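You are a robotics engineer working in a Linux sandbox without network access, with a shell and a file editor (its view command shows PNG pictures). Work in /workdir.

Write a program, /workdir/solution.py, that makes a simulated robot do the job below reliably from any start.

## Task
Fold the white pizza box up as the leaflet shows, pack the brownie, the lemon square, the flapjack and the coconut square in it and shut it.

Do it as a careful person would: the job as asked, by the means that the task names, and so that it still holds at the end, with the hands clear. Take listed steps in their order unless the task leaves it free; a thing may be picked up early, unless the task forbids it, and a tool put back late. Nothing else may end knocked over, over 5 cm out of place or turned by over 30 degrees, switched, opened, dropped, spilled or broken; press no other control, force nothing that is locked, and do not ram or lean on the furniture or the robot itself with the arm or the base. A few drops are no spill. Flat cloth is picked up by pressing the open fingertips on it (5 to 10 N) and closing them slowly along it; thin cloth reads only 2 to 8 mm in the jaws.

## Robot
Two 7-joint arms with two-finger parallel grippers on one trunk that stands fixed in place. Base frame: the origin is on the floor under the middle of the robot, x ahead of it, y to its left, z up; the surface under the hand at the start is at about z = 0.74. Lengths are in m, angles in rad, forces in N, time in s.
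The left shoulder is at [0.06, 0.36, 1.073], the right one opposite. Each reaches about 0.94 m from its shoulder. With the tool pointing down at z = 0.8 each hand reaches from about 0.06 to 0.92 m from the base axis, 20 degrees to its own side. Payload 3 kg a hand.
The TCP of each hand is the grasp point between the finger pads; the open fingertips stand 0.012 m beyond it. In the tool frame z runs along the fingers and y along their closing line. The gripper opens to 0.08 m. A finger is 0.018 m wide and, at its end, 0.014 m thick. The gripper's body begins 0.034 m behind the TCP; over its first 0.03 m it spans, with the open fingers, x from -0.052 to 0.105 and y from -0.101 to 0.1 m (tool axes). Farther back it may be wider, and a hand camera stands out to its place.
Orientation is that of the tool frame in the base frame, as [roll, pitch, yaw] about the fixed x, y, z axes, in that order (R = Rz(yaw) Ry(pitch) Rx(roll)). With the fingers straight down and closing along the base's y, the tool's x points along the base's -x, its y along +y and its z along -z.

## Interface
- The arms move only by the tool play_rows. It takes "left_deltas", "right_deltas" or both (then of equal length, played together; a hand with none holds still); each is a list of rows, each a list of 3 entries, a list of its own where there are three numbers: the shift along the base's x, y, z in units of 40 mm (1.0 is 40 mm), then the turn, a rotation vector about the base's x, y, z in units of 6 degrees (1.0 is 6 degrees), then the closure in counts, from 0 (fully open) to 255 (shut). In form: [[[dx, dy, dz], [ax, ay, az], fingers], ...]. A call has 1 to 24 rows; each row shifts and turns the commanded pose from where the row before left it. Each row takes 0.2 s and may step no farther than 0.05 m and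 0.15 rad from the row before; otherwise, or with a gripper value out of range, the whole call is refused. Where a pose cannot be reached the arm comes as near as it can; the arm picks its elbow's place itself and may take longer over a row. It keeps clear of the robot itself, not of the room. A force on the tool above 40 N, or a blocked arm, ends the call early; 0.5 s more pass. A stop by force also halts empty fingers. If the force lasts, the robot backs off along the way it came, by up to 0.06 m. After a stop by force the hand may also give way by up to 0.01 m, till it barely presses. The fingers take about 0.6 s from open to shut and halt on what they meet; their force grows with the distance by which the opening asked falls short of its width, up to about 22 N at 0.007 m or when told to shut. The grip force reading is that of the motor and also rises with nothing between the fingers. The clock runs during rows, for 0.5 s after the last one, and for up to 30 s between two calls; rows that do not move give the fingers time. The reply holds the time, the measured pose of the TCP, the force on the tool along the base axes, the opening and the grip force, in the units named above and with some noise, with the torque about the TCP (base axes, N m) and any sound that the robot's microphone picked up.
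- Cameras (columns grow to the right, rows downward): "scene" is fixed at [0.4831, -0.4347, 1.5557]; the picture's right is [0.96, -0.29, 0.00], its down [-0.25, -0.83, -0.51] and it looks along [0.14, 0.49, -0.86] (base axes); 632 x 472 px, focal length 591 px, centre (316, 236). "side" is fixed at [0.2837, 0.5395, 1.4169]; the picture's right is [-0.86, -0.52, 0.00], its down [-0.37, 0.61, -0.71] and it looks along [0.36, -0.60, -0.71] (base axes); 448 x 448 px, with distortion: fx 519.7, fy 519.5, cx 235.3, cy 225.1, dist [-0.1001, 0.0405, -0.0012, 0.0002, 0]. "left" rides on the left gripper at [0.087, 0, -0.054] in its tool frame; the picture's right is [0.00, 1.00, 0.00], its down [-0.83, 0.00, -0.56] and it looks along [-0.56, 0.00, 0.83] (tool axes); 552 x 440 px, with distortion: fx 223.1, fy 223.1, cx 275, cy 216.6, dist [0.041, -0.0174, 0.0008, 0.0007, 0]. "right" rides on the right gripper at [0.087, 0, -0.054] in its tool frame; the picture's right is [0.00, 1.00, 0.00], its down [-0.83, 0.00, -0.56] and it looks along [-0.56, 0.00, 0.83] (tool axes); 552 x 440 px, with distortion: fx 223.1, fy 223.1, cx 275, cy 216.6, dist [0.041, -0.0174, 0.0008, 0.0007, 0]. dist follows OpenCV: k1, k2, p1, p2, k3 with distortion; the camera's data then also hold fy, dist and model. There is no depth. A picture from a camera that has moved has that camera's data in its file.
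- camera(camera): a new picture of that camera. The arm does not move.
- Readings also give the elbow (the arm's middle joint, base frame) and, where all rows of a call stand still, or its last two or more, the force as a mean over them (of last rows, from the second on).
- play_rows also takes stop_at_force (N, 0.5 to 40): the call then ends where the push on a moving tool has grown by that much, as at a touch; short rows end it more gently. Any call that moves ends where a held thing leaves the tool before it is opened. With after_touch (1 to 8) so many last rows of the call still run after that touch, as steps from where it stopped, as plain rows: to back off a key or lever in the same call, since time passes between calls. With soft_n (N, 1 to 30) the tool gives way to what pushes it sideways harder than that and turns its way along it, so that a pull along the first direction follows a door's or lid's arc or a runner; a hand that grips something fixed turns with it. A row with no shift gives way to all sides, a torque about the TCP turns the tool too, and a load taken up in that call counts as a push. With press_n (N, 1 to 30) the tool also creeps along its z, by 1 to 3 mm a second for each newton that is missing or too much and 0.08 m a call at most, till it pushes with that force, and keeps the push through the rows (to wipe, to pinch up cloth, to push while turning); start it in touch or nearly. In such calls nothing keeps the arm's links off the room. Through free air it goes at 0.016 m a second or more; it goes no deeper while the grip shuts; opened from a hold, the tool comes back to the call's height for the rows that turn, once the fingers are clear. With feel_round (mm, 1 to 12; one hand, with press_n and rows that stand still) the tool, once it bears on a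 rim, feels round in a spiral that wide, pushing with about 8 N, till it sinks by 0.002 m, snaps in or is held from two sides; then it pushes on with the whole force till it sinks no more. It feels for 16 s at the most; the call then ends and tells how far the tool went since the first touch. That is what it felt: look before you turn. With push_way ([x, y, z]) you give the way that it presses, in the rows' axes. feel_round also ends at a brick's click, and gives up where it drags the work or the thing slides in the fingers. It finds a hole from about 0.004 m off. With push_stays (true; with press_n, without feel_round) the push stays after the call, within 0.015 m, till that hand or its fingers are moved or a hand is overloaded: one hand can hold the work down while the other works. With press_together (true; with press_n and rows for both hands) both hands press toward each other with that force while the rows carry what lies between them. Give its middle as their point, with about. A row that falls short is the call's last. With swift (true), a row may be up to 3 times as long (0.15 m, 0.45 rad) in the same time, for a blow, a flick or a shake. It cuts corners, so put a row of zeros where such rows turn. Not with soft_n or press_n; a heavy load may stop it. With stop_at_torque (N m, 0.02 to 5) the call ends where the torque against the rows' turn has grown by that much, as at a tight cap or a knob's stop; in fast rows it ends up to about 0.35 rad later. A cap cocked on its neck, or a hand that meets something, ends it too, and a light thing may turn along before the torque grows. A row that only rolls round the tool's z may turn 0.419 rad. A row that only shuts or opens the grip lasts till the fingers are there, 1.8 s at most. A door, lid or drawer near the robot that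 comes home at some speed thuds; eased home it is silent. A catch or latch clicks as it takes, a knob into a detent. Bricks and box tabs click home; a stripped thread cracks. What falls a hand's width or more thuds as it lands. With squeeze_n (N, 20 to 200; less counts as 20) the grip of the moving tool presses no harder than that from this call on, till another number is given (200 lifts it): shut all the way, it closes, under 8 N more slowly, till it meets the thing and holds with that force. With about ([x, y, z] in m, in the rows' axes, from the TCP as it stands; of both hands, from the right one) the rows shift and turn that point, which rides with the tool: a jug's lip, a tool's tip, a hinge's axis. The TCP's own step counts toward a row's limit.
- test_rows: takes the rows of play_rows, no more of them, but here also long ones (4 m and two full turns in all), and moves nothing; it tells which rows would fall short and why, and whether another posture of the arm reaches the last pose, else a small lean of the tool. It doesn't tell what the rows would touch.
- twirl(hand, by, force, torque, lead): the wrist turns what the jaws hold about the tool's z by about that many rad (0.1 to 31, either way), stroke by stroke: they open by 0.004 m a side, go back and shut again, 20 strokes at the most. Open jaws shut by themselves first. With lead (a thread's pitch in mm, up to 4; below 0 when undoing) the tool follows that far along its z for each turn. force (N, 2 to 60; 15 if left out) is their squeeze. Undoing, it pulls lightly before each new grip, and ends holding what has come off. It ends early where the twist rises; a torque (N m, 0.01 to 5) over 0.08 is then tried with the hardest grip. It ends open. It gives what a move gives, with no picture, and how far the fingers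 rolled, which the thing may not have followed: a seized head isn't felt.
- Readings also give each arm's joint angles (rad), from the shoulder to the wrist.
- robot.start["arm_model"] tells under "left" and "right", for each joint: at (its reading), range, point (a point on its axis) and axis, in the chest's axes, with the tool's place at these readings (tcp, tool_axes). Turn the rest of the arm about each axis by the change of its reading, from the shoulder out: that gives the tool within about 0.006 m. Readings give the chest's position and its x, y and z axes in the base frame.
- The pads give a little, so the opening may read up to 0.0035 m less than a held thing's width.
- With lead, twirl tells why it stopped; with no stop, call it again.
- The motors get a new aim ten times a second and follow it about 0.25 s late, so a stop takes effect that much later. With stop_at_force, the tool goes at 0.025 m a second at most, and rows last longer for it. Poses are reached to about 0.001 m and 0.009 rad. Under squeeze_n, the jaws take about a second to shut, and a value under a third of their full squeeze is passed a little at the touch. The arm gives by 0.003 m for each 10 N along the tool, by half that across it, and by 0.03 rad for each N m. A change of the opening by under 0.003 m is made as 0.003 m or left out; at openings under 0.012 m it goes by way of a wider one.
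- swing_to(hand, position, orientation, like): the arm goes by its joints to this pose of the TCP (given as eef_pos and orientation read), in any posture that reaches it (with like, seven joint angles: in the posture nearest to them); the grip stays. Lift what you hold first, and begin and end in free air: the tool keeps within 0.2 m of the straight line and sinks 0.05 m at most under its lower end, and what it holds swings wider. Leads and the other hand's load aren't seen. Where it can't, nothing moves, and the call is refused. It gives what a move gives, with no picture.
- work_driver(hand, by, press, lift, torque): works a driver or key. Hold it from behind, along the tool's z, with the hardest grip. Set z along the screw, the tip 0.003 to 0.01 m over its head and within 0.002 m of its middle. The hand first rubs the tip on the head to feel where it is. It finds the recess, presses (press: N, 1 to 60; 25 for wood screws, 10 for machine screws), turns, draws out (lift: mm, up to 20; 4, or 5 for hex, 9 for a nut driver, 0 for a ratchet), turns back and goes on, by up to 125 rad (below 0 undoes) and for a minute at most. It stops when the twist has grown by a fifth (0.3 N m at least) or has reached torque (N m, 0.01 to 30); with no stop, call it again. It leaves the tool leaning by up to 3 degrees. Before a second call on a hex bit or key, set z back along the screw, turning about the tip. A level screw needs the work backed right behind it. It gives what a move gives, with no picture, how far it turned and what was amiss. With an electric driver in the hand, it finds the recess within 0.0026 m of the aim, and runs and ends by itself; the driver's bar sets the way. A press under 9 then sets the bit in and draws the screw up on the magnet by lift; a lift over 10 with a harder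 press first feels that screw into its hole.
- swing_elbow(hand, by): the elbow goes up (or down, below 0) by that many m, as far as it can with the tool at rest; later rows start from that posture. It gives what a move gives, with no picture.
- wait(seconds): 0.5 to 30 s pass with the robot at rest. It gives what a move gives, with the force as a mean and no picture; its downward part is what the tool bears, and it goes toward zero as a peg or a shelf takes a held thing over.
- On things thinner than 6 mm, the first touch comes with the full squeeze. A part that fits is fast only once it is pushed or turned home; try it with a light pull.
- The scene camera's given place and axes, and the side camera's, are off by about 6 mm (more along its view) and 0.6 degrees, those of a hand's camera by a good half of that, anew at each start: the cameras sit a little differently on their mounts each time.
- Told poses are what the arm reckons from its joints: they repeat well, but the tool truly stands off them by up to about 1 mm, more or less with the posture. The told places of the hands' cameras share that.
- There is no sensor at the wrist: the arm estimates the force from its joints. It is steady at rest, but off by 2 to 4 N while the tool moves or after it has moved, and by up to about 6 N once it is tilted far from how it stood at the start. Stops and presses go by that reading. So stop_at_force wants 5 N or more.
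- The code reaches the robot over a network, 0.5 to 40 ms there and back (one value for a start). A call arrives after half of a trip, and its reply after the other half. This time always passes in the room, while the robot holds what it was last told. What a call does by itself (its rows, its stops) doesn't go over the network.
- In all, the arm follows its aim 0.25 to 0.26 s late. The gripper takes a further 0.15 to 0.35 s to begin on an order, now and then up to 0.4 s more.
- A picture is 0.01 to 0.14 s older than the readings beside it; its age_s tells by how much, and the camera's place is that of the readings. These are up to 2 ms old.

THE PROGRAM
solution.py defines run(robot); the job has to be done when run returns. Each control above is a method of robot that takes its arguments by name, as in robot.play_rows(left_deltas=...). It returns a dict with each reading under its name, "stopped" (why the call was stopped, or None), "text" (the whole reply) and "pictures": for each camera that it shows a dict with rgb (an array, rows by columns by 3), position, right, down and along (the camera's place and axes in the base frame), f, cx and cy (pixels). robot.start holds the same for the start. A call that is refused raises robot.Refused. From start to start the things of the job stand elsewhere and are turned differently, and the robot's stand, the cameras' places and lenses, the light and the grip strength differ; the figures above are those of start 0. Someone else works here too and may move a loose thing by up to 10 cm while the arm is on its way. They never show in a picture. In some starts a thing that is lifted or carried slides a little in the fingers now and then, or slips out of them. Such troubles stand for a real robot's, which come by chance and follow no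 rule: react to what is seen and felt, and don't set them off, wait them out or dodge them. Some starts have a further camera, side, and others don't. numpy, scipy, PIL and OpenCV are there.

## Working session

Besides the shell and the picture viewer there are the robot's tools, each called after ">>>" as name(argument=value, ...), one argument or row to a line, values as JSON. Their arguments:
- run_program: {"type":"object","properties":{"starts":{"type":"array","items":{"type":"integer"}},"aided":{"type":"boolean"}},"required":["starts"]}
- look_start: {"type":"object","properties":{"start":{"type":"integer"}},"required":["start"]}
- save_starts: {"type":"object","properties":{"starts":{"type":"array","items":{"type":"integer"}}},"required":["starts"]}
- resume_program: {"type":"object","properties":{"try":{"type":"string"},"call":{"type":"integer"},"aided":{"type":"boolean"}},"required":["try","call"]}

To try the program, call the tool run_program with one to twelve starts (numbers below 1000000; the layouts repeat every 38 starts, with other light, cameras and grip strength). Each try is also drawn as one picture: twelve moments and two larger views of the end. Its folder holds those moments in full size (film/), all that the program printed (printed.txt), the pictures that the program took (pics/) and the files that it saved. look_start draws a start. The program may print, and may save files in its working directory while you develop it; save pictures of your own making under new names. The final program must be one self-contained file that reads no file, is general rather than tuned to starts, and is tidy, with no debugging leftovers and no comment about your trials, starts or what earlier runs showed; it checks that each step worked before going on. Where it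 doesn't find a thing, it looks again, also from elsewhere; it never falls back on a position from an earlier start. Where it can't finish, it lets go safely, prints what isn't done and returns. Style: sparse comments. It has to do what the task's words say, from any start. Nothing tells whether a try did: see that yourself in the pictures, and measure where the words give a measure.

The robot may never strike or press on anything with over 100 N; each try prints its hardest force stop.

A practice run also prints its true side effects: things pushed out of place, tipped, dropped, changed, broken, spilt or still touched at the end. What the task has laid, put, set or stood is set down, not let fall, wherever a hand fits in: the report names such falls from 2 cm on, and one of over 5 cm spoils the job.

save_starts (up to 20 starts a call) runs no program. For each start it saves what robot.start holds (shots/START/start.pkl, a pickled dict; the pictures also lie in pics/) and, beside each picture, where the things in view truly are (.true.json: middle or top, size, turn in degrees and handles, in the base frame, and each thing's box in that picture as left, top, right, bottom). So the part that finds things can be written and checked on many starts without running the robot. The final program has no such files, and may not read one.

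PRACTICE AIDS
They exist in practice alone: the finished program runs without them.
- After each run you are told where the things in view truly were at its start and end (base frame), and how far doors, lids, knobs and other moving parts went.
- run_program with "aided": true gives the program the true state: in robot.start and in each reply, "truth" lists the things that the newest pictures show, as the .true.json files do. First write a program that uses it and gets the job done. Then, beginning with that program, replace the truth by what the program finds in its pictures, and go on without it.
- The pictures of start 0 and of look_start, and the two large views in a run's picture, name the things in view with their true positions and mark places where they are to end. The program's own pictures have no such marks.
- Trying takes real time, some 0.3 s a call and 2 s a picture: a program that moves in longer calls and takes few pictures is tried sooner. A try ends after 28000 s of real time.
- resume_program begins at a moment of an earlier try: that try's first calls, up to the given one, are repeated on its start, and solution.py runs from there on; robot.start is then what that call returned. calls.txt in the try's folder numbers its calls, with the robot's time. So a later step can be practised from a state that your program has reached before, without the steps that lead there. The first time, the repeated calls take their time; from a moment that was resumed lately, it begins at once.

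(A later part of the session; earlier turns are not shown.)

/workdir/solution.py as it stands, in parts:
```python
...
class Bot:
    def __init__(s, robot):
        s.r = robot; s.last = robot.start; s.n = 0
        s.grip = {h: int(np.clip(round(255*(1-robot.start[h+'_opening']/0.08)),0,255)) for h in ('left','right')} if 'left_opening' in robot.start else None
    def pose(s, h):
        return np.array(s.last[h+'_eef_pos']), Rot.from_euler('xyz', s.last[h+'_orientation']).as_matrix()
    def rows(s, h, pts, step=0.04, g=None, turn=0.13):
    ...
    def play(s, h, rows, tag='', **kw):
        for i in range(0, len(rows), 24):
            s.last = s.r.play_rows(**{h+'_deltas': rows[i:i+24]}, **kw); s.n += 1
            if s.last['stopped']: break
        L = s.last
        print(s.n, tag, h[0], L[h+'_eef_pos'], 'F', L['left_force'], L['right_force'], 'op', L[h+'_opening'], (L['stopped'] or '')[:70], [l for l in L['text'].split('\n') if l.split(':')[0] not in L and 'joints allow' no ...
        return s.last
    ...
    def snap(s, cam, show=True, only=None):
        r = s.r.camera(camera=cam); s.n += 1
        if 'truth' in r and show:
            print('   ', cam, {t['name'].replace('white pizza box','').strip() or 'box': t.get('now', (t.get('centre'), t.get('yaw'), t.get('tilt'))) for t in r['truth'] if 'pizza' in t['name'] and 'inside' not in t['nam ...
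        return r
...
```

```bash
cd /workdir && cat > dev/base2.py <<'EOF'
import re, pickle
import numpy as np
import cv2
from scipy.spatial.transform import Rotation as Rot
np.set_printoptions(precision=4, suppress=True, linewidth=200)
DOWN = np.diag([-1.0, 1.0, -1.0])
def rz(d): return Rot.from_euler('z', d, degrees=True).as_matrix()
def ry(d): return Rot.from_euler('y', d, degrees=True).as_matrix()
def rx(d): return Rot.from_euler('x', d, degrees=True).as_matrix()
def A(*a): return np.array(a, float)
def cs(d): return np.cos(np.radians(d)), np.sin(np.radians(d))
EX, EY, EZ = np.eye(3)
SHORT = {'lid flap':'flap','lid':'lid','right lid wing':'wingR','left lid wing':'wingL','right back ear':'bER','left back ear':'bEL','right front ear':'fER','left front ear':'fEL','inner wall':'inner','wall top':'top','front wall':'front','back wall':'back','right side':'sideR','left side':'sideL'}

class Bot:
    """Poses are those of the fingertips' end (12 mm past the TCP), in the work frame (C, B)."""
    def __init__(s, robot, C=A(0,0,0), B=np.eye(3)):
        s.r = robot; s.last = robot.start; s.n = 0; s.C = C; s.B = B; s.verbose = True
        if 'left_opening' not in s.last: s.last = robot.wait(seconds=0.5)
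        s.grip = {h: int(np.clip(round(255*(1-s.last[h+'_opening']/0.08)),0,255)) for h in ('left','right')}
        s.cmd = {h: s.raw(h) for h in ('left','right')}
    def raw(s, h):
        return np.array(s.last[h+'_eef_pos']), Rot.from_euler('xyz', s.last[h+'_orientation']).as_matrix()
    def local(s, pose):
        p, R = pose
        return s.B.T@(p+0.012*R[:,2]-s.C), s.B.T@R
    def at(s, h): return s.local(s.raw(h))
    def aim(s, h): return s.local(s.cmd[h])
    def force(s, h): return s.B.T@np.array(s.last[h+'_force'])
    def track(s, h, pts, step, turn):
        p0, R0 = s.aim(h); out = []; g = s.grip[h]
        for pt in pts:
            p, R = np.array(pt[0], float), (R0 if pt[1] is None else pt[1])
            if len(pt) > 2 and pt[2] is not None: g = pt[2]
            w = Rot.from_matrix(R@R0.T).as_rotvec()
            n = int(max(1, np.ceil(np.linalg.norm(p-p0)/step-1e-6), np.ceil(np.linalg.norm(w)/turn-1e-6)))
            for k in range(1, n+1):
                Rk = s.B@Rot.from_rotvec(w*k/n).as_matrix()@R0
                out.append((s.C+s.B@(p0+(p-p0)*k/n)-0.012*Rk[:,2], Rk, g))
            p0, R0 = p, R
        return out
    def rows(s, h, tr):
        p0, R0 = s.cmd[h]; rows = []
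        for p, R, g in tr:
            rows.append([[float(v) for v in (p-p0)/0.04], [float(v) for v in Rot.from_matrix(R@R0.T).as_rotvec(degrees=True)/6], int(g)])
            p0, R0 = p, R
        return rows
    def play(s, paths, step=0.04, turn=0.13, tag='', **kw):
        tr = {h: s.track(h, pts, step, turn) for h, pts in paths.items()}
        n = max(map(len, tr.values()))
        for t in tr.values(): t += [t[-1]]*(n-len(t))
        for i in range(0, n, 24):
            s.last = s.r.play_rows(**{h+'_deltas': s.rows(h, t[i:i+24]) for h, t in tr.items()}, **kw); s.n += 1
            for h, t in tr.items():
                part = t[i:i+24]
                s.grip[h] = part[-1][2]
                if s.last['stopped']:
                    m = re.search(r'row (\d+)', s.last['stopped']); k = min(int(m.group(1)), len(part)) if m else len(part)
                    s.grip[h] = part[k-1][2]
                    if 'as far along as the tool got' in s.last['stopped']:
                        a, b = s.cmd[h][0], part[-1][0]; d = b-a; pm, Rm = s.raw(h)
                        f = (pm-a)@d/max(d@d, 1e-12)
                        straight = all(np.linalg.norm(np.cross(q[0]-a, d)) < 1e-7 for q in part)
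                        s.cmd[h] = (a+f*d, part[k-1][1]) if straight else (pm, Rm)
                    else: s.cmd[h] = s.raw(h)
                else: s.cmd[h] = part[-1][:2]
            if s.last['stopped']: break
        if s.verbose: s.show(tag, list(paths))
        return s.last
    def show(s, tag, hs):
        L = s.last
        extra = [l for l in L['text'].split('\n') if l.split(':')[0] not in L and 'joints allow' not in l]
        snd = {k:v for k,v in L.items() if re.search('sound|heard|hear', k)}
        print(s.n, tag, *['%s %s e%s F%s o%.1f'%(h[0], np.round(s.at(h)[0]*1000,1), np.round((s.at(h)[0]-s.aim(h)[0])*1000,1), np.round(s.force(h),1), L[h+'_opening']*1000) for h in hs], (L['stopped'] or '')[:100].replace('the force on the tool changed by as much as was asked; the commanded pose now','TOUCH')[:90], extra or '', snd or '', s.state())
    def state(s, L=None):
        out = ''
        for t in (L or s.last).get('truth', []):
            n = t['name'].replace('white pizza box','').strip()
            if n == '': out = 'box%s %d t%d '%(np.round(s.B.T@(np.array(t['centre'])-s.C)*1000).astype(int), t['yaw'], t['tilt']) + out
            elif n in SHORT and abs(t['now']) > 0.5: out += '%s=%.1f '%(SHORT[n], t['now'])
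        return out
    def path(s, h, pts, **kw): return s.play({h: pts}, **kw)
    def move(s, h, p, R=None, g=None, **kw): return s.play({h: [(p, R, g)]}, **kw)
    def rel(s, h, d, g=None, **kw): return s.move(h, s.aim(h)[0]+d, None, g, **kw)
    def touch(s, h, d, f=5, **kw):
        return s.rel(h, d, step=max(0.003, np.linalg.norm(d)/24+1e-6), stop_at_force=f, **kw)
    def snap(s, *cams):
        for cam in cams:
            r = s.r.camera(camera=cam); s.n += 1
        if s.verbose: print(s.n, 'snap', cams, s.state(r))
        return r['pictures'][cam]
EOF
cat dev/base2.py > solution.py; cat >> solution.py <<'EOF'
def run(robot):
    b = Bot(robot, A(0.607, 0.028, 0.74), rz(-1))
    RL = rz(-90)@DOWN
    L=0.0595; H=0.083
    b.snap('left')
    for tilt, pre, n in ((0,0.002,3),(4,0.001,3),(4,0.002,3),(4,0.003,3)):
        print('---', tilt, pre, n)
        R = rx(-tilt)@RL
        b.move('left', A(-0.10,0.158,0.01), R, 255)
        b.touch('left', A(0,0,-0.015))
        b.touch('left', A(0,-0.012,0.0))
        p0 = b.aim('left')[0]
        pt=lambda a: p0 + A(0, (L-pre)*cs(a)[0]-L, (L-pre)*cs(a)[1])
        b.move('left', pt(0))
        for a in (5,10,15):
            b.move('left', pt(a), tag=a)
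        b.rel('left', A(0,0.015,0))
EOF
```

```text
(no output)
```

>>> resume_program(
  try="004_start29",
  call=15,
  aided=true,
)

```text
start 29: the program ran to its end; ended at 53 s after 33 calls; force stops 0; side effects: bake box is still touched; picture: runs/006_start29/film.png
truly, at the start (base frame, m): white pizza box middle [0.607, 0.027, 0.741], turned 179.0 degrees; brownie middle [0.798, 0.124, 0.759], turned -93.0 degrees; white pizza box inside top [0.607, 0.026, 0.743], turned 179.0 degrees; lemon square middle [0.795, 0.042, 0.759], turned -90.0 degrees; flapjack middle [0.793, -0.04, 0.759], turned -95.0 degrees; coconut square middle [0.79, -0.121, 0.759], turned -91.0 degrees; white pizza box lid middle [0.602, -0.189, 0.741], turned to 0.0 degrees (shut 90.0, open 0.0); blue lolly stick middle [0.563, 0.377, 0.797], turned -90.0 degrees; white pizza box lid flap middle [0.6, -0.29, 0.741], turned to 0.0 degrees (shut 90.0, open 0.0); purple lolly stick middle [0.638, 0.377, 0.797], turned -90.0 degrees; white pizza box left lid wing middle [0.698, -0.194, 0.741], turned to 0.0 degrees (shut 90.0, open 0.0); white pizza box right lid wing middle [0.506, -0.19, 0.741], turned to 0.0 degrees (shut 90.0, open 0.0); green lolly stick middle [0.713, 0.377, 0.797], turned -90.0 degrees; white pizza box back wall middle [0.604, -0.083, 0.741], turned to -0.0 degrees (shut 90.0, open 0.0); orange lolly stick middle [0.563, 0.453, 0.797], turned -90.0 degrees; yellow lolly stick middle [0.638, 0.453, 0.797], turned -90.0 degrees
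truly, at the end (base frame, m): white pizza box middle [0.608, 0.027, 0.741], turned 179.0 degrees; brownie middle [0.798, 0.124, 0.759], turned -93.0 degrees; white pizza box inside top [0.608, 0.026, 0.743], turned 179.0 degrees; lemon square middle [0.795, 0.042, 0.759], turned -90.0 degrees; flapjack middle [0.793, -0.04, 0.759], turned -95.0 degrees; coconut square middle [0.79, -0.121, 0.759], turned -91.0 degrees; white pizza box back wall middle [0.607, -0.083, 0.741], turned to 0.1 degrees (shut 90.0, open 0.0); white pizza box right front ear middle [0.504, 0.141, 0.742], turned to 1.3 degrees (shut 90.0, open 0.0); white pizza box inner wall middle [0.61, 0.192, 0.742], turned to -0.0 degrees (shut 90.0, open 0.0); white pizza box wall top middle [0.61, 0.165, 0.742], turned to -0.0 degrees (shut 90.0, open 0.0); white pizza box front wall middle [0.61, 0.138, 0.742], turned to -0.0 degrees (shut 90.0, open 0.0); white pizza box right back ear middle [0.501, -0.082, 0.742], turned to 0.1 degrees (shut 90.0, open 0.0); white pizza box left back ear middle [0.712, -0.084, 0.742], turned to 0.1 degrees (shut 90.0, open 0.0); white pizza box right side middle [0.502, 0.029, 0.741], turned to 0.1 degrees (shut 90.0, open 0.0); white pizza box left side middle [0.714, 0.026, 0.742], turned to 0.0 degrees (shut 90.0, open 0.0); white pizza box lid middle [0.605, -0.189, 0.742], turned to -0.1 degrees (shut 90.0, open 0.0)
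truly, parts that move: white pizza box lid turns from 90 (shut) to 0 (open) degrees: 0 at the start, -0.1 to 0 on the way, -0.1 at the end; white pizza box lid flap turns from 90 (shut) to 0 (open) degrees: 0 at the start, 0 to 0 on the way, 0 at the end; white pizza box left lid wing turns from 90 (shut) to 0 (open) degrees: 0 at the start, 0 to 0 on the way, 0 at the end; white pizza box right lid wing turns from 90 (shut) to 0 (open) degrees: 0 at the start, 0 to 0 on the way, 0 at the end; white pizza box back wall turns from 90 (shut) to 0 (open) degrees: -0 at the start, -0 to 0.1 on the way, 0.1 at the end; white pizza box right front ear turns from 90 (shut) to 0 (open) degrees: -0 at the start, -0 to 1.3 on the way, 1.3 at the end; white pizza box inner wall turns from 90 (shut) to 0 (open) degrees: -0 at the start, -0 to -0 on the way, -0 at the end; white pizza box wall top turns from 90 (shut) to 0 (open) degrees: -0 at the start, -0 to -0 on the way, -0 at the end
1.2    0.8] e[-0.3  0.6  0.2] F[0.  3.3 0.2] o0.0    box[ 1 -1  1] 179 t0 
14 5 l [-100.4  149.7    5.8] e[-0.4 -0.6  0.1] F[ 0.6  0.6 -0.5] o0.0    box[ 1 -1  1] 179 t0 fER=1.1 
15 10 l [-100.7  148.6   10.7] e[-0.7 -1.1 -0.1] F[-1.1  0.8 -0.5] o0.0    box[ 1 -1  1] 179 t0 fER=1.1 
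16 15 l [-100.6  147.8   15.7] e[-0.6 -0.8 -0. ] F[ 0.1 -0.4 -0.3] o0.0    box[ 1 -1  1] 179 t0 fER=1.1 
17  l [-100.3  163.1   16. ] e[-0.3 -0.5  0.3] F[-1.5 -2.3 -0.1] o0.0    box[ 1 -1  1] 179 t0 fER=1.1 
--- 4 0.002 3
18  l [-100.4  157.7   10.5] e[-0.4 -0.3  0.5] F[-0.6  0.5 -0.8] o0.0    box[ 1 -1  1] 179 t0 fER=1.1 
19  l [-101.3  157.2    0.8] e[-1.3 -0.8 -0. ] F[-1.2 -1.1 -0.7] o0.0 stopped in row 5 (left hand): the force on the tool changed by as much as was asked; the c   box[ 1 -1  1] 179 t0 fER=1.1 
20  l [-100.7  151.1    0.7] e[-0.7  0.  -0.1] F[-2.3 -1.2 -0.1] o0.0 stopped in row 4 (left hand): the force on the tool changed by as much as was asked; the c   box[ 1 -1  1] 179 t0 
21  l [-100.   150.8    0.8] e[ 0.   1.8 -0. ] F[-0.3  2.8  0.1] o0.0    box[ 1 -1  1] 179 t0 
22 5 l [-101.3  149.2    5.1] e[-1.3  0.4 -0.7] F[ 0.9  0.5 -2.3] o0.0    box[ 1 -1  1] 179 t0 fER=1.3 
23 10 l [-100.4  148.    10.5] e[-0.4 -0.2 -0.3] F[-0.7 -0.1 -2.4] o0.0    box[ 1 -1  1] 179 t0 fER=1.3 
24 15 l [-99.9 147.2  15.7] e[0.1 0.1 0. ] F[-2.1 -1.6 -1.3] o0.0    box[ 1 -1  1] 179 t0 fER=1.3 
25  l [-100.6  162.2   15.7] e[-0.6  0.1  0. ] F[-0.7 -1.5  0.6] o0.0    box[ 1 -1  1] 179 t0 fER=1.3 
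--- 4 0.003 3
26  l [-100.3  158.2   10. ] e[-0.3  0.2  0. ] F[ 0.  -0.5 -1.1] o0.0    box[ 1 -1  1] 179 t0 fER=1.3 
27  l [-100.8  157.9    0.6] e[-0.8 -0.1 -0. ] F[-0.8  0.4  0.6] o0.0 stopped in row 5 (left hand): the force on the tool changed by as much as was asked; the c   box[ 1 -1  1] 179 t0 fER=1.3 
28  l [-100.7  150.7    0.8] e[-0.7  0.   0.2] F[-1.2 -0.2 -0.6] o0.0 stopped in row 4 (left hand): the force on the tool changed by as much as was asked; the c   box[ 1 -1  1] 179 t0 
29  l [-100.7  150.5    0.7] e[-0.7  2.9  0.1] F[ 0.2  4.5 -0.6] o0.0    box[ 1 -1  1] 179 t0 
30 5 l [-100.8  148.4    5.5] e[-0.8  1.  -0. ] F[-0.6  0.4 -1.1] o0.0    box[ 1 -1  1] 179 t0 fER=1.3 
31 10 l [-100.7  147.3   10. ] e[-0.7  0.5 -0.4] F[ 0.6  0.  -1.2] o0.0    box[ 1 -1  1] 179 t0 fER=1.3 
32 15 l [-100.6  146.2   14.9] e[-0.6  0.5 -0.3] F[ 0.6 -0.1 -0.4] o0.0    box[ 1 -1  1] 179 t0 fER=1.3 
33  l [-100.8  161.    14.7] e[-0.8  0.2 -0.5] F[-0.7 -0.5 -1.6] o0.0    box[ 1 -1  1] 179 t0 fER=1.3
```

```bash
cd /workdir; sed 's/stopped in row.*the c/STOP/' runs/006_start29/printed.txt | head -16
```

```text
1 snap ('left',) box[0 0 1] 179 t0 
--- 0 0.002 3
2  l [-100.4  158.    10.6] e[-0.4  0.   0.6] F[-0.6 -0.2 -1.4] o0.0    box[0 0 1] 179 t0 
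3  l [-100.4  158.5    0.2] e[-0.4  0.5  0. ] F[ 0.1 -1.7  0.2] o0.0 STOP   box[0 0 1] 179 t0 
4  l [-99.8 153.7   0.2] e[0.2 0.1 0. ] F[ 0.  -1.8 -0.4] o0.0 STOP   box[0 0 1] 179 t0 
5  l [-100.1  151.9    0.6] e[-0.1  0.4  0.4] F[0.1 1.6 0.3] o0.0    box[0 0 1] 179 t0 
6 5 l [-100.7  151.9    4.7] e[-0.7  0.6 -0.5] F[-0.4 -1.6 -0.2] o0.0    box[0 0 1] 179 t0 fER=0.8 
7 10 l [-100.6  151.    10.2] e[-0.6  0.3  0. ] F[-0.8 -0.4 -1.1] o0.0    box[0 0 1] 179 t0 fER=0.8 
8 15 l [-100.2  149.6   15. ] e[-0.2  0.  -0.1] F[ 0.4 -1.2 -0.8] o0.0    box[0 0 1] 179 t0 fER=0.8 
9  l [-100.5  163.9   15.3] e[-0.5 -0.7  0.2] F[-0.2 -1.2 -0.1] o0.0    box[1 0 1] 179 t0 fER=0.8 
--- 4 0.001 3
10  l [-100.5  158.4    9.3] e[-0.5  0.4 -0.7] F[-0.2 -0.9  0.6] o0.0    box[1 0 1] 179 t0 fER=0.8 
11  l [-100.4  157.9    0.6] e[-0.4 -0.1 -0. ] F[ 0.6 -0.6 -0.5] o0.0 STOP   box[1 0 1] 179 t0 fER=0.7 
12  l [-99.9 151.6   0.5] e[ 0.1  0.  -0.1] F[-0.5 -0.2 -0.6] o0.0 STOP   box[ 1 -1  1] 179 t0 
13  l [-100.3  151.2    0.8] e[-0.3  0.6  0.2] F[0.  3.3 0.2] o0.0    box[ 1 -1  1] 179 t0 
14 5 l [-100.4  149.7    5.8] e[-0.4 -0.6  0.1] F[ 0.6  0.6 -0.5] o0.0    box[ 1 -1  1] 179 t0 fER=1.1 
```

```bash
cd /workdir && sed -i "s|(L\['stopped'\] or '')\[:100\].replace('the force on the tool changed by as much as was asked; the commanded pose now','TOUCH')\[:90\]|('TOUCH' if 'as much as was asked' in L['stopped'] else L['stopped'][:150]) if L['stopped'] else ''|" dev/base2.py && cat dev/base2.py > solution.py; cat >> solution.py <<'EOF'
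def run(robot):
    b = Bot(robot, A(0.607, 0.028, 0.74), rz(-1))
    L=0.0595; H=0.083
    b.snap('left')
    b.verbose=False
    b.rel('left', A(0,0.02,0.04))
    for tilt, pre, g in ((3,0.003,0),(3,0.004,0),(6,0.003,0)):
        print('---', tilt, pre, g)
        b.verbose=False
        R = rx(-tilt)@DOWN
        off = -0.04*R[:,1]
        b.move('left', A(-0.10,0.150,0.03)+off, R, g)
        b.move('left', A(-0.10,0.150,0.01)+off, R, g)
        b.verbose=True
        b.touch('left', A(0,0,-0.015))
        b.touch('left', A(0,-0.012,0.0))
        p0 = b.aim('left')[0]
        pt=lambda a: p0 + A(0, (L-pre)*cs(a)[0]-L, (L-pre)*cs(a)[1])
        b.move('left', pt(0))
        for a in (5,10,15,25):
            b.move('left', pt(a), tag=a)
        b.snap('left')
        b.rel('left', A(0,0.015,0))
EOF
```

```text
(no output)
```

>>> resume_program(
  try="004_start29",
  call=15,
  aided=true,
)

```text
start 29: the program ran to its end; ended at 54 s after 35 calls; force stops 0; side effects: bake box is still touched; picture: runs/007_start29/film.png
truly, at the start (base frame, m): white pizza box middle [0.607, 0.027, 0.741], turned 179.0 degrees; brownie middle [0.798, 0.124, 0.759], turned -93.0 degrees; white pizza box inside top [0.607, 0.026, 0.743], turned 179.0 degrees; lemon square middle [0.795, 0.042, 0.759], turned -90.0 degrees; flapjack middle [0.793, -0.04, 0.759], turned -95.0 degrees; coconut square middle [0.79, -0.121, 0.759], turned -91.0 degrees; white pizza box lid middle [0.602, -0.189, 0.741], turned to 0.0 degrees (shut 90.0, open 0.0); blue lolly stick middle [0.563, 0.377, 0.797], turned -90.0 degrees; white pizza box lid flap middle [0.6, -0.29, 0.741], turned to 0.0 degrees (shut 90.0, open 0.0); purple lolly stick middle [0.638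, 0.377, 0.797], turned -90.0 degrees; white pizza box left lid wing middle [0.698, -0.194, 0.741], turned to 0.0 degrees (shut 90.0, open 0.0); white pizza box right lid wing middle [0.506, -0.19, 0.741], turned to 0.0 degrees (shut 90.0, open 0.0); green lolly stick middle [0.713, 0.377, 0.797], turned -90.0 degrees; white pizza box back wall middle [0.604, -0.083, 0.741], turned to -0.0 degrees (shut 90.0, open 0.0); orange lolly stick middle [0.563, 0.453, 0.797], turned -90.0 degrees; yellow lolly stick middle [0.638, 0.453, 0.797], turned -90.0 degrees
truly, at the end (base frame, m): white pizza box middle [0.608, 0.028, 0.741], turned 179.0 degrees; brownie middle [0.798, 0.124, 0.759], turned -93.0 degrees; white pizza box inside top [0.608, 0.026, 0.743], turned 179.0 degrees; lemon square middle [0.795, 0.042, 0.759], turned -90.0 degrees; flapjack middle [0.793, -0.04, 0.759], turned -95.0 degrees; coconut square middle [0.79, -0.121, 0.759], turned -91.0 degrees; white pizza box right front ear middle [0.504, 0.141, 0.747], turned to 10.7 degrees (shut 90.0, open 0.0); white pizza box back wall middle [0.606, -0.083, 0.741], turned to 0.1 degrees (shut 90.0, open 0.0); white pizza box front wall middle [0.609, 0.138, 0.742], turned to -0.0 degrees (shut 90.0, open 0.0); white pizza box wall top middle [0.61, 0.166, 0.742], turned to -0.0 degrees (shut 90.0, open 0.0); white pizza box left back ear middle [0.711, -0.084, 0.742], turned to 0.1 degrees (shut 90.0, open 0.0); white pizza box right back ear middle [0.501, -0.081, 0.742], turned to 0.1 degrees (shut 90.0, open 0.0); white pizza box right side middle [0.502, 0.029, 0.741], turned to 0.0 degrees (shut 90.0, open 0.0); white pizza box inner wall middle [0.61, 0.193, 0.742], turned to -0.0 degrees (shut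 90.0, open 0.0); white pizza box left side middle [0.713, 0.026, 0.742], turned to 0.0 degrees (shut 90.0, open 0.0); white pizza box lid middle [0.604, -0.189, 0.742], turned to -0.1 degrees (shut 90.0, open 0.0)
truly, parts that move: white pizza box lid turns from 90 (shut) to 0 (open) degrees: 0 at the start, -0.1 to 0 on the way, -0.1 at the end; white pizza box lid flap turns from 90 (shut) to 0 (open) degrees: 0 at the start, 0 to 0 on the way, 0 at the end; white pizza box left lid wing turns from 90 (shut) to 0 (open) degrees: 0 at the start, 0 to 0 on the way, 0 at the end; white pizza box right lid wing turns from 90 (shut) to 0 (open) degrees: 0 at the start, 0 to 0 on the way, 0 at the end; white pizza box back wall turns from 90 (shut) to 0 (open) degrees: -0 at the start, -0 to 0.1 on the way, 0.1 at the end; white pizza box right front ear turns from 90 (shut) to 0 (open) degrees: -0 at the start, -0 to 31.9 on the way, 10.7 at the end; white pizza box inner wall turns from 90 (shut) to 0 (open) degrees: -0 at the start, -0 to -0 on the way, -0 at the end; white pizza box wall top turns from 90 (shut) to 0 (open) degrees: -0 at the start, -0 to -0 on the way, -0 at the end
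e[-0.1  0.   0.2] F[-0.9  0.3  0.8] o79.8 TOUCH   box[1 0 1] 179 t0 
7  l [-100.2  103.1    2.8] e[-0.2  2.4  0.1] F[-1.5  4.7  0.6] o80.0    box[1 0 1] 179 t0 
8 5 l [-100.8  102.5    7. ] e[-0.8  2.1 -0.6] F[ 0.4  3.1 -1.4] o80.0    box[1 0 1] 179 t0 fER=4.1 
9 10 l [-100.7  101.6   12.1] e[-0.7  1.8 -0.4] F[-0.7  5.3  0.7] o80.0    box[1 0 1] 179 t0 fER=9.0 
10 15 l [-100.7  101.    16.7] e[-0.7  2.3 -0.6] F[-0.9  3.4 -0.1] o80.0    box[1 0 1] 179 t0 fER=13.6 
11 25 l [-100.8   97.6   26.6] e[-0.8  2.3  0. ] F[-0.4  4.9  0.9] o80.0    box[ 1 -1  1] 179 t0 fER=23.6 
12 snap ('left',) box[ 1 -1  1] 179 t0 fER=23.7 
13  l [-100.3  109.9   26.3] e[-0.3 -0.5 -0.3] F[ 1.2 -2.5 -0.4] o79.6    box[ 1 -1  1] 179 t0 fER=5.3 
--- 3 0.004 0
16  l [-100.8  109.8    2.9] e[-0.8 -0.3 -0. ] F[-0.2 -1.  -0.1] o79.6 TOUCH   box[1 0 1] 179 t0 fER=5.3 
17  l [-100.8  105.5    2.9] e[-0.8  0.  -0. ] F[-0.2 -0.7  0.6] o79.6 TOUCH   box[1 0 1] 179 t0 fER=5.3 
18  l [-100.2  102.4    2.8] e[-0.2  0.9 -0.1] F[1.  2.1 0.7] o80.0    box[1 0 1] 179 t0 fER=4.9 
19 5 l [-100.1  101.9    7.2] e[-0.1  0.6 -0.5] F[0.6 1.3 0.3] o80.0    box[1 0 1] 179 t0 fER=9.2 
20 10 l [-100.1  101.1   12.1] e[-0.1  0.4 -0.4] F[ 0.1  0.6 -0.9] o79.8    box[1 0 1] 179 t0 fER=14.1 
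21 15 l [-100.5  100.1   16.7] e[-0.5  0.4 -0.6] F[ 0.7 -0.2 -1.2] o79.8    box[1 0 1] 179 t0 fER=18.1 
22 25 l [-100.    97.1   26.3] e[ 0.   0.7 -0.1] F[ 1.1  1.1 -2. ] o79.8    box[1 0 1] 179 t0 fER=26.4 
23 snap ('left',) box[1 0 1] 179 t0 fER=26.4 
24  l [-100.5  111.9   25.9] e[-0.5  0.6 -0.5] F[ 0.7 -0.5 -0.8] o79.6    box[1 0 1] 179 t0 fER=7.3 
--- 6 0.003 0
27  l [-100.7  110.2    5.8] e[-0.7 -0.  -0. ] F[ 0.6 -0.4  0.4] o79.6 TOUCH   box[1 0 1] 179 t0 fER=7.3 
28  l [-100.4  102.3    6. ] e[-0.4 -0.   0.2] F[-0.9  1.2 -0.4] o79.8 TOUCH   box[1 0 1] 179 t0 fER=7.4 
29  l [-100.2  101.8    6.1] e[-0.2  2.5  0.3] F[-1.2  5.2  0. ] o80.0    box[1 0 1] 179 t0 fER=7.5 
30 5 l [-100.2  101.1   10.7] e[-0.2  2.  -0. ] F[-0.3  3.1 -1.7] o80.0    box[1 0 1] 179 t0 fER=12.1 
31 10 l [-100.3   99.9   15.6] e[-0.3  1.5 -0. ] F[-0.   2.1 -1.4] o80.0    box[1 0 1] 179 t0 fER=17.0 
32 15 l [-100.5   98.4   20. ] e[-0.5  1.  -0.4] F[-0.9  2.3 -1. ] o80.0    box[1 0 1] 179 t0 fER=21.4 
33 25 l [-100.7   93.9   29.8] e[-0.7 -0.1  0.1] F[ 0.1  0.7 -2. ] o80.0    box[1 0 1] 179 t0 fER=31.9 
34 snap ('left',) box[1 0 1] 179 t0 fER=31.9 
35  l [-100.6  108.6   30. ] e[-0.6 -0.4  0.3] F[-1.   0.8 -0.7] o79.6    box[1 0 1] 179 t0 fER=10.7
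```

```bash
cd /workdir && cat dev/base2.py > solution.py; cat >> solution.py <<'EOF'
def run(robot):
    b = Bot(robot, A(0.607, 0.028, 0.74), rz(-1))
    L=0.0595; H=0.083
    b.snap('left')
    b.verbose=False
    b.rel('left', A(0,0.02,0.04))
    R = rx(-3)@DOWN
    off = -0.04*R[:,1]
    b.move('left', A(-0.105,0.150,0.03)+off, R, 0)
    b.move('left', A(-0.105,0.150,0.01)+off, R, 0)
    b.touch('left', A(0,0,-0.015))
    b.touch('left', A(0,-0.012,0.0))
    p0 = b.aim('left')[0]; pre=0.003
    pt=lambda a: p0 + A(0, (L-pre)*cs(a)[0]-L, (L-pre)*cs(a)[1])
    b.verbose=True
    b.path('left', [(pt(a),None) for a in range(0,61,5)], tag='60')
    b.rel('left', A(0,0.04,0), tag='free')
    b.verbose=False
    b.rel('left', A(0,0.0,0.03))
    RL = rz(-90)@DOWN
    b.move('left', A(-0.105,0.165,0.08), RL, 255)
    b.move('left', A(-0.105,0.165,0.035), RL, 255)
    r=0.048
    def c(a):
        co,si=cs(a)
        return A(-0.105, H+r*co+0.0015*si+0.009, 0.0015+r*si-0.0015*co)
    b.verbose=True
    for top in (90,105,120,135,150,165):
        b.path('left', [(c(a),None) for a in range(90,top+1,5)], tag=top)
        if top==135: b.snap('left')
        b.path('left', [(c(a),None) for a in range(top,89,-5)]+[(A(-0.105,0.15,0.045),None)], tag='free')
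    b.last=robot.wait(seconds=20); b.show('wait',[])
    b.snap('left')
EOF
```

```text
(no output)
```

>>> resume_program(
  try="004_start29",
  call=15,
  aided=true,
)

```text
start 29: the program ran to its end; ended at 92 s after 26 calls; force stops 0; side effects: bake box is still touched; picture: runs/008_start29/film.png
truly, at the start (base frame, m): white pizza box middle [0.607, 0.027, 0.741], turned 179.0 degrees; brownie middle [0.798, 0.124, 0.759], turned -93.0 degrees; white pizza box inside top [0.607, 0.026, 0.743], turned 179.0 degrees; lemon square middle [0.795, 0.042, 0.759], turned -90.0 degrees; flapjack middle [0.793, -0.04, 0.759], turned -95.0 degrees; coconut square middle [0.79, -0.121, 0.759], turned -91.0 degrees; white pizza box lid middle [0.602, -0.189, 0.741], turned to 0.0 degrees (shut 90.0, open 0.0); blue lolly stick middle [0.563, 0.377, 0.797], turned -90.0 degrees; white pizza box lid flap middle [0.6, -0.29, 0.741], turned to 0.0 degrees (shut 90.0, open 0.0); purple lolly stick middle [0.638, 0.377, 0.797], turned -90.0 degrees; white pizza box left lid wing middle [0.698, -0.194, 0.741], turned to 0.0 degrees (shut 90.0, open 0.0); white pizza box right lid wing middle [0.506, -0.19, 0.741], turned to 0.0 degrees (shut 90.0, open 0.0); green lolly stick middle [0.713, 0.377, 0.797], turned -90.0 degrees; white pizza box back wall middle [0.604, -0.083, 0.741], turned to -0.0 degrees (shut 90.0, open 0.0); orange lolly stick middle [0.563, 0.453, 0.797], turned -90.0 degrees; yellow lolly stick middle [0.638, 0.453, 0.797], turned -90.0 degrees
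truly, at the end (base frame, m): white pizza box middle [0.608, 0.028, 0.741], turned 179.0 degrees; brownie middle [0.798, 0.124, 0.759], turned -93.0 degrees; white pizza box inside top [0.608, 0.026, 0.743], turned 179.0 degrees; lemon square middle [0.795, 0.042, 0.759], turned -90.0 degrees; flapjack middle [0.793, -0.04, 0.759], turned -95.0 degrees; coconut square middle [0.79, -0.121, 0.759], turned -91.0 degrees; white pizza box back wall middle [0.606, -0.083, 0.741], turned to 0.1 degrees (shut 90.0, open 0.0); white pizza box right front ear middle [0.504, 0.14, 0.753], turned to 23.9 degrees (shut 90.0, open 0.0); white pizza box left back ear middle [0.712, -0.084, 0.742], turned to 0.1 degrees (shut 90.0, open 0.0); white pizza box right back ear middle [0.501, -0.08, 0.742], turned to 0.1 degrees (shut 90.0, open 0.0); white pizza box wall top middle [0.61, 0.166, 0.742], turned to -0.0 degrees (shut 90.0, open 0.0); white pizza box inner wall middle [0.611, 0.193, 0.742], turned to -0.0 degrees (shut 90.0, open 0.0); white pizza box left side middle [0.714, 0.026, 0.742], turned to 0.1 degrees (shut 90.0, open 0.0); white pizza box right side middle [0.502, 0.03, 0.742], turned to 0.1 degrees (shut 90.0, open 0.0); white pizza box front wall middle [0.61, 0.139, 0.742], turned to -0.0 degrees (shut 90.0, open 0.0); white pizza box lid middle [0.604, -0.188, 0.742], turned to -0.1 degrees (shut 90.0, open 0.0)
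truly, parts that move: white pizza box lid turns from 90 (shut) to 0 (open) degrees: 0 at the start, -0.1 to 0 on the way, -0.1 at the end; white pizza box lid flap turns from 90 (shut) to 0 (open) degrees: 0 at the start, 0 to 0 on the way, 0 at the end; white pizza box left lid wing turns from 90 (shut) to 0 (open) degrees: 0 at the start, 0 to 0 on the way, 0 at the end; white pizza box right lid wing turns from 90 (shut) to 0 (open) degrees: 0 at the start, 0 to 0 on the way, 0 at the end; white pizza box back wall turns from 90 (shut) to 0 (open) degrees: -0 at the start, -0 to 0.1 on the way, 0.1 at the end; white pizza box right front ear turns from 90 (shut) to 0 (open) degrees: -0 at the start, -0 to 56.3 on the way, 23.9 at the end; white pizza box inner wall turns from 90 (shut) to 0 (open) degrees: -0 at the start, -0 to -0 on the way, -0 at the end; white pizza box wall top turns from 90 (shut) to 0 (open) degrees: -0 at the start, -0 to -0 on the way, -0 at the end
1 snap ('left',) box[0 0 1] 179 t0 
7 60 l [-105.2   76.2   52.5] e[-0.2  3.8  0.8] F[-2.1  4.9  6.5] o80.0    box[ 1 -1  1] 179 t0 fER=56.3 
8 free l [-105.1  114.7   50.1] e[-0.1  2.3 -1.6] F[-1.1 -1.1 -0.6] o79.6    box[ 1 -1  1] 179 t0 fER=23.9 
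12 90 l [-105.1   95.6   48.5] e[-0.1  2.1 -1. ] F[ 1.2 -1.9  0. ] o0.0    box[1 0 1] 179 t0 fER=23.9 
13 free l [-105.5  151.6   44.5] e[-0.5  1.6 -0.5] F[-0.7 -1.   0.4] o0.0    box[1 0 1] 179 t0 fER=23.9 
14 105 l [-105.4   83.    46.8] e[-0.4  2.  -1.5] F[ 0.7 -0.4  0.2] o0.0    box[1 0 1] 179 t0 fER=23.9 
15 free l [-105.6  151.7   43.7] e[-0.6  1.7 -1.3] F[-0.4 -1.3  0. ] o0.0    box[1 0 1] 179 t0 fER=23.9 
16 120 l [-105.5   71.2   42.9] e[-0.5  1.9 -0.9] F[-0.6  1.   0.1] o0.0    box[1 0 1] 179 t0 fER=23.9 
17 free l [-105.5  151.9   44.2] e[-0.5  1.9 -0.8] F[ 0.7 -0.9 -1.6] o0.0    box[1 0 1] 179 t0 fER=23.9 
18 135 l [-105.8   61.    35.9] e[-0.8  1.9 -0.6] F[-1.  -0.5 -0.1] o0.0    box[1 0 1] 179 t0 fER=23.9 
19 snap ('left',) box[1 0 1] 179 t0 fER=23.9 
20 free l [-105.1  152.5   44.4] e[-0.1  2.5 -0.6] F[ 0.  -2.4  0.1] o0.0    box[1 0 1] 179 t0 fER=23.9 
21 150 l [-105.5   52.8   26. ] e[-0.5  1.6 -0.8] F[ 0.3 -1.1 -0.2] o0.0    box[1 0 1] 179 t0 fER=23.9 
22 free l [-105.6  151.4   44.5] e[-0.6  1.4 -0.5] F[-0.9 -1.4 -0.2] o0.0    box[1 0 1] 179 t0 fER=23.9 
23 165 l [-104.9   48.1   14.6] e[ 0.1  2.1 -0.8] F[ 0.7 -1.1 -0.4] o0.0    box[1 0 1] 179 t0 fER=23.9 
24 free l [-105.6  151.3   44.6] e[-0.6  1.3 -0.4] F[ 0.8 -2.6 -0.6] o0.0    box[1 0 1] 179 t0 fER=23.9 
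24 wait    box[1 0 1] 179 t0 fER=23.9 
25 snap ('left',) box[1 0 1] 179 t0 fER=23.9
```

```bash
cd /workdir && cat dev/base2.py > solution.py; cat >> solution.py <<'EOF'
def run(robot):
    b = Bot(robot, A(0.607, 0.028, 0.74), rz(-1))
    L=0.0595; H=0.083
    b.snap('left')
    b.verbose=False
    RL = rz(-90)@DOWN
    r=0.048
    def c(a):
        co,si=cs(a)
        if a<90: return A(-0.105, H+L*co+0.0015*si+0.009, max(0.005,L*si-0.010))
        return A(-0.105, H+r*co+0.0015*si+0.009, 0.0015+r*si-0.0015*co)
    b.move('left', A(-0.105,0.16,0.05))
    b.move('left', A(-0.105,0.16,0.012))
    b.verbose=True
    lo=20
    for top in (75,90,105,120,135,150,165):
        b.path('left', [(c(a),None) for a in range(lo,top+1,5)], tag=top)
        if top==135: b.snap('left')
        if top==120:
            b.path('left', [(c(a),None) for a in range(top,lo-1,-5)], tag='free')
            b.path('left', [(c(a),None) for a in range(lo,top+1,5)], tag=top)
            b.last=robot.wait(seconds=20); b.show('wait',[])
        b.path('left', [(c(a),None) for a in range(top,lo-1,-5)], tag='free')
    b.last=robot.wait(seconds=20); b.show('wait',[])
    b.snap('left')
EOF
```

```text
(no output)
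```

>>> resume_program(
  try="008_start29",
  call=26,
  aided=true,
)

```text
start 29: the program ran to its end; ended at 161 s after 27 calls; force stops 0; side effects: bake box is still touched; picture: runs/009_start29/film.png
truly, at the start (base frame, m): white pizza box middle [0.607, 0.027, 0.741], turned 179.0 degrees; brownie middle [0.798, 0.124, 0.759], turned -93.0 degrees; white pizza box inside top [0.607, 0.026, 0.743], turned 179.0 degrees; lemon square middle [0.795, 0.042, 0.759], turned -90.0 degrees; flapjack middle [0.793, -0.04, 0.759], turned -95.0 degrees; coconut square middle [0.79, -0.121, 0.759], turned -91.0 degrees; white pizza box lid middle [0.602, -0.189, 0.741], turned to 0.0 degrees (shut 90.0, open 0.0); blue lolly stick middle [0.563, 0.377, 0.797], turned -90.0 degrees; white pizza box lid flap middle [0.6, -0.29, 0.741], turned to 0.0 degrees (shut 90.0, open 0.0); purple lolly stick middle [0.638, 0.377, 0.797], turned -90.0 degrees; white pizza box left lid wing middle [0.698, -0.194, 0.741], turned to 0.0 degrees (shut 90.0, open 0.0); white pizza box right lid wing middle [0.506, -0.19, 0.741], turned to 0.0 degrees (shut 90.0, open 0.0); green lolly stick middle [0.713, 0.377, 0.797], turned -90.0 degrees; white pizza box back wall middle [0.604, -0.083, 0.741], turned to -0.0 degrees (shut 90.0, open 0.0); orange lolly stick middle [0.563, 0.453, 0.797], turned -90.0 degrees; yellow lolly stick middle [0.638, 0.453, 0.797], turned -90.0 degrees
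truly, at the end (base frame, m): white pizza box middle [0.608, 0.028, 0.741], turned 179.0 degrees; brownie middle [0.798, 0.124, 0.759], turned -93.0 degrees; white pizza box inside top [0.608, 0.027, 0.743], turned 179.0 degrees; lemon square middle [0.795, 0.042, 0.759], turned -90.0 degrees; flapjack middle [0.793, -0.04, 0.759], turned -95.0 degrees; coconut square middle [0.79, -0.121, 0.759], turned -91.0 degrees; white pizza box back wall middle [0.606, -0.083, 0.741], turned to 0.1 degrees (shut 90.0, open 0.0); white pizza box right front ear middle [0.504, 0.114, 0.771], turned to 88.5 degrees (shut 90.0, open 0.0); white pizza box wall top middle [0.611, 0.166, 0.742], turned to -0.0 degrees (shut 90.0, open 0.0); white pizza box inner wall middle [0.611, 0.193, 0.742], turned to -0.0 degrees (shut 90.0, open 0.0); white pizza box front wall middle [0.61, 0.139, 0.742], turned to -0.0 degrees (shut 90.0, open 0.0); white pizza box left back ear middle [0.712, -0.084, 0.742], turned to 0.1 degrees (shut 90.0, open 0.0); white pizza box right back ear middle [0.501, -0.08, 0.742], turned to 0.1 degrees (shut 90.0, open 0.0); white pizza box left side middle [0.714, 0.026, 0.742], turned to 0.1 degrees (shut 90.0, open 0.0); white pizza box right side middle [0.503, 0.03, 0.741], turned to 0.1 degrees (shut 90.0, open 0.0); white pizza box lid middle [0.604, -0.188, 0.742], turned to -0.1 degrees (shut 90.0, open 0.0)
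truly, parts that move: white pizza box lid turns from 90 (shut) to 0 (open) degrees: 0 at the start, -0.1 to 0 on the way, -0.1 at the end; white pizza box lid flap turns from 90 (shut) to 0 (open) degrees: 0 at the start, 0 to 0 on the way, 0 at the end; white pizza box left lid wing turns from 90 (shut) to 0 (open) degrees: 0 at the start, 0 to 0 on the way, 0 at the end; white pizza box right lid wing turns from 90 (shut) to 0 (open) degrees: 0 at the start, 0 to 0 on the way, 0 at the end; white pizza box back wall turns from 90 (shut) to 0 (open) degrees: -0 at the start, -0 to 0.1 on the way, 0.1 at the end; white pizza box right front ear turns from 90 (shut) to 0 (open) degrees: -0 at the start, -0 to 164.1 on the way, 88.5 at the end; white pizza box inner wall turns from 90 (shut) to 0 (open) degrees: -0 at the start, -0 to -0 on the way, -0 at the end; white pizza box wall top turns from 90 (shut) to 0 (open) degrees: -0 at the start, -0 to -0 on the way, -0 at the end
1 snap ('left',) box[1 0 1] 179 t0 fER=23.9 
4 75 l [-105.4  108.    48.1] e[-0.4 -0.8  0.6] F[-0.9 -0.  -0.9] o0.0    box[1 0 1] 179 t0 fER=75.7 
5 free l [-104.9  147.9   10.9] e[ 0.1 -0.5  0.5] F[-0.1  0.1  0. ] o0.0    box[1 0 1] 179 t0 fER=36.2 
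6 90 l [-105.7   92.8   50.1] e[-0.7 -0.7  0.6] F[ 0.  -0.6 -0.8] o0.0    box[1 0 1] 179 t0 fER=90.7 
7 free l [-105.2  148.3   10.3] e[-0.2 -0.1 -0.1] F[ 0.8 -1.7  0.9] o0.0    box[1 0 1] 179 t0 fER=44.1 
8 105 l [-105.5   80.3   48.4] e[-0.5 -0.7  0.1] F[1.1 0.9 0.5] o0.0    box[1 0 1] 179 t0 fER=105.8 
9 free l [-105.2  148.1   11.2] e[-0.2 -0.3  0.8] F[-0.8 -0.   0.6] o0.0    box[1 0 1] 179 t0 fER=52.5 
10 120 l [-105.1   68.9   44.4] e[-0.1 -0.4  0.6] F[-1.3 -0.3 -0.6] o0.0    box[1 0 1] 179 t0 fER=120.3 
11 free l [-105.   147.7   11.4] e[-0.  -0.7  1. ] F[ 0.  -0.7 -0.1] o0.0    box[1 0 1] 179 t0 fER=60.4 
12 120 l [-105.4   68.4   44.5] e[-0.4 -0.9  0.7] F[-0.8  1.1  0.4] o0.0    box[1 0 1] 179 t0 fER=120.9 
12 wait    box[1 0 1] 179 t0 fER=120.8 
13 free l [-105.1  147.6   11.3] e[-0.1 -0.8  0.9] F[-0.5 -1.  -0.5] o0.0    box[1 0 1] 179 t0 fER=71.3 
14 135 l [-105.5   58.7   37.1] e[-0.5 -0.4  0.6] F[ 0.2  0.9 -0.4] o0.0    box[1 0 1] 179 t0 fER=134.9 
15 snap ('left',) box[1 0 1] 179 t0 fER=134.9 
16 free l [-105.   148.3   10.3] e[-0.  -0.1 -0.1] F[-0.2 -1.3  0.2] o0.0    box[1 0 1] 179 t0 fER=74.7 
18 150 l [-105.6   50.5   27.5] e[-0.6 -0.7  0.7] F[-1.  -0.7  1. ] o0.0    box[1 0 1] 179 t0 fER=149.8 
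20 free l [-104.8  147.8   10.6] e[ 0.2 -0.6  0.2] F[-0.3 -1.7 -1.2] o0.0    box[1 0 1] 179 t0 fER=81.1 
22 165 l [-105.3   45.9   16.4] e[-0.3 -0.1  1. ] F[0.2 0.5 0.8] o0.0    box[1 0 1] 179 t0 fER=164.1 
24 free l [-105.   147.7   10.5] e[-0.  -0.7  0.1] F[ 0.  -0.5 -0.5] o0.0    box[1 0 1] 179 t0 fER=88.5 
24 wait    box[1 0 1] 179 t0 fER=88.5 
25 snap ('left',) box[1 0 1] 179 t0 fER=88.5
```

```bash
cd /workdir && cat dev/base2.py > solution.py; cat >> solution.py <<'EOF'
def run(robot):
    b = Bot(robot, A(0.607, 0.028, 0.74), rz(-1))
    L=0.0595; H=0.083
    b.snap('left')
    b.verbose=False
    r=0.048
    def c(a):
        co,si=cs(a)
        if a<90: return A(-0.105, H+L*co+0.0015*si+0.009, max(0.005,L*si-0.010))
        return A(-0.105, H+r*co+0.0015*si+0.009, 0.0015+r*si-0.0015*co)
    b.move('left', A(-0.105,0.16,0.05))
    b.move('left', A(-0.105,0.16,0.012))
    lo=20; top=90
    for T in (0,5,10,15,30,60,120,240):
        b.path('left', [(c(a),None) for a in range(lo,top+1,10)], tag=top)
        s=b.state()
        for k in range(int(np.ceil(T/30))): robot.wait(seconds=min(T,30))
        b.path('left', [(c(a),None) for a in range(top,lo-1,-10)], tag='free')
        print(T, s, b.state(), b.last['t'])
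    for k in range(4):
        b.last=robot.wait(seconds=30); b.show('wait',[])
EOF
```

```text
(no output)
```

>>> resume_program(
  try="008_start29",
  call=26,
  aided=true,
)

```text
start 29: the program ran to its end; ended at 687 s after 41 calls; force stops 0; side effects: bake box is still touched; picture: runs/010_start29/film.png
truly, at the start (base frame, m): white pizza box middle [0.607, 0.027, 0.741], turned 179.0 degrees; brownie middle [0.798, 0.124, 0.759], turned -93.0 degrees; white pizza box inside top [0.607, 0.026, 0.743], turned 179.0 degrees; lemon square middle [0.795, 0.042, 0.759], turned -90.0 degrees; flapjack middle [0.793, -0.04, 0.759], turned -95.0 degrees; coconut square middle [0.79, -0.121, 0.759], turned -91.0 degrees; white pizza box lid middle [0.602, -0.189, 0.741], turned to 0.0 degrees (shut 90.0, open 0.0); blue lolly stick middle [0.563, 0.377, 0.797], turned -90.0 degrees; white pizza box lid flap middle [0.6, -0.29, 0.741], turned to 0.0 degrees (shut 90.0, open 0.0); purple lolly stick middle [0.638, 0.377, 0.797], turned -90.0 degrees; white pizza box left lid wing middle [0.698, -0.194, 0.741], turned to 0.0 degrees (shut 90.0, open 0.0); white pizza box right lid wing middle [0.506, -0.19, 0.741], turned to 0.0 degrees (shut 90.0, open 0.0); green lolly stick middle [0.713, 0.377, 0.797], turned -90.0 degrees; white pizza box back wall middle [0.604, -0.083, 0.741], turned to -0.0 degrees (shut 90.0, open 0.0); orange lolly stick middle [0.563, 0.453, 0.797], turned -90.0 degrees; yellow lolly stick middle [0.638, 0.453, 0.797], turned -90.0 degrees
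truly, at the end (base frame, m): white pizza box middle [0.608, 0.028, 0.741], turned 179.0 degrees; brownie middle [0.798, 0.124, 0.759], turned -93.0 degrees; white pizza box inside top [0.608, 0.027, 0.743], turned 179.0 degrees; lemon square middle [0.795, 0.042, 0.759], turned -90.0 degrees; flapjack middle [0.793, -0.04, 0.759], turned -95.0 degrees; coconut square middle [0.79, -0.121, 0.759], turned -91.0 degrees; white pizza box right front ear middle [0.504, 0.131, 0.765], turned to 52.7 degrees (shut 90.0, open 0.0); white pizza box back wall middle [0.606, -0.082, 0.741], turned to 0.1 degrees (shut 90.0, open 0.0); white pizza box wall top middle [0.611, 0.167, 0.742], turned to -0.0 degrees (shut 90.0, open 0.0); white pizza box inner wall middle [0.611, 0.194, 0.742], turned to 0.0 degrees (shut 90.0, open 0.0); white pizza box front wall middle [0.61, 0.139, 0.742], turned to -0.0 degrees (shut 90.0, open 0.0); white pizza box left back ear middle [0.712, -0.083, 0.742], turned to 0.2 degrees (shut 90.0, open 0.0); white pizza box right back ear middle [0.501, -0.08, 0.742], turned to 0.2 degrees (shut 90.0, open 0.0); white pizza box left side middle [0.714, 0.027, 0.742], turned to 0.1 degrees (shut 90.0, open 0.0); white pizza box right side middle [0.503, 0.03, 0.742], turned to 0.2 degrees (shut 90.0, open 0.0); white pizza box lid middle [0.605, -0.188, 0.742], turned to -0.1 degrees (shut 90.0, open 0.0)
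truly, parts that move: white pizza box lid turns from 90 (shut) to 0 (open) degrees: 0 at the start, -0.1 to 0 on the way, -0.1 at the end; white pizza box lid flap turns from 90 (shut) to 0 (open) degrees: 0 at the start, 0 to 0 on the way, 0 at the end; white pizza box left lid wing turns from 90 (shut) to 0 (open) degrees: 0 at the start, 0 to 0 on the way, 0 at the end; white pizza box right lid wing turns from 90 (shut) to 0 (open) degrees: 0 at the start, 0 to 0 on the way, 0 at the end; white pizza box back wall turns from 90 (shut) to 0 (open) degrees: -0 at the start, -0 to 0.1 on the way, 0.1 at the end; white pizza box right front ear turns from 90 (shut) to 0 (open) degrees: 23.9 at the start, 23.9 to 91.2 on the way, 52.7 at the end; white pizza box inner wall turns from 90 (shut) to 0 (open) degrees: -0 at the start, -0 to -0 on the way, 0 at the end; white pizza box right back ear turns from 90 (shut) to 0 (open) degrees: 0.1 at the start, 0.1 to 0.2 on the way, 0.2 at the end
1 snap ('left',) box[1 0 1] 179 t0 fER=23.9 
0 box[1 0 1] 179 t0 fER=90.5  box[1 0 1] 179 t0 fER=44.0  46.3
5 box[1 0 1] 179 t0 fER=90.4  box[1 0 1] 179 t0 fER=51.1  56.0
10 box[1 0 1] 179 t0 fER=90.8  box[1 0 1] 179 t0 fER=52.3  70.8
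15 box[1 0 1] 179 t0 fER=90.6  box[1 0 1] 179 t0 fER=52.3  90.5
30 box[1 0 1] 179 t0 fER=90.5  box[1 0 1] 179 t0 fER=52.3  125.3
60 box[1 0 1] 179 t0 fER=91.2  box[1 0 1] 179 t0 fER=52.7  190.7
120 box[1 0 1] 179 t0 fER=90.8  box[1 0 1] 179 t0 fER=52.7  317.0
240 box[1 0 1] 179 t0 fER=90.3  box[1 0 1] 179 t0 fER=52.8  565.4
19 wait    box[1 0 1] 179 t0 fER=52.8 
19 wait    box[1 0 1] 179 t0 fER=52.7 
19 wait    box[1 0 1] 179 t0 fER=52.7 
19 wait    box[1 0 1] 179 t0 fER=52.7
```

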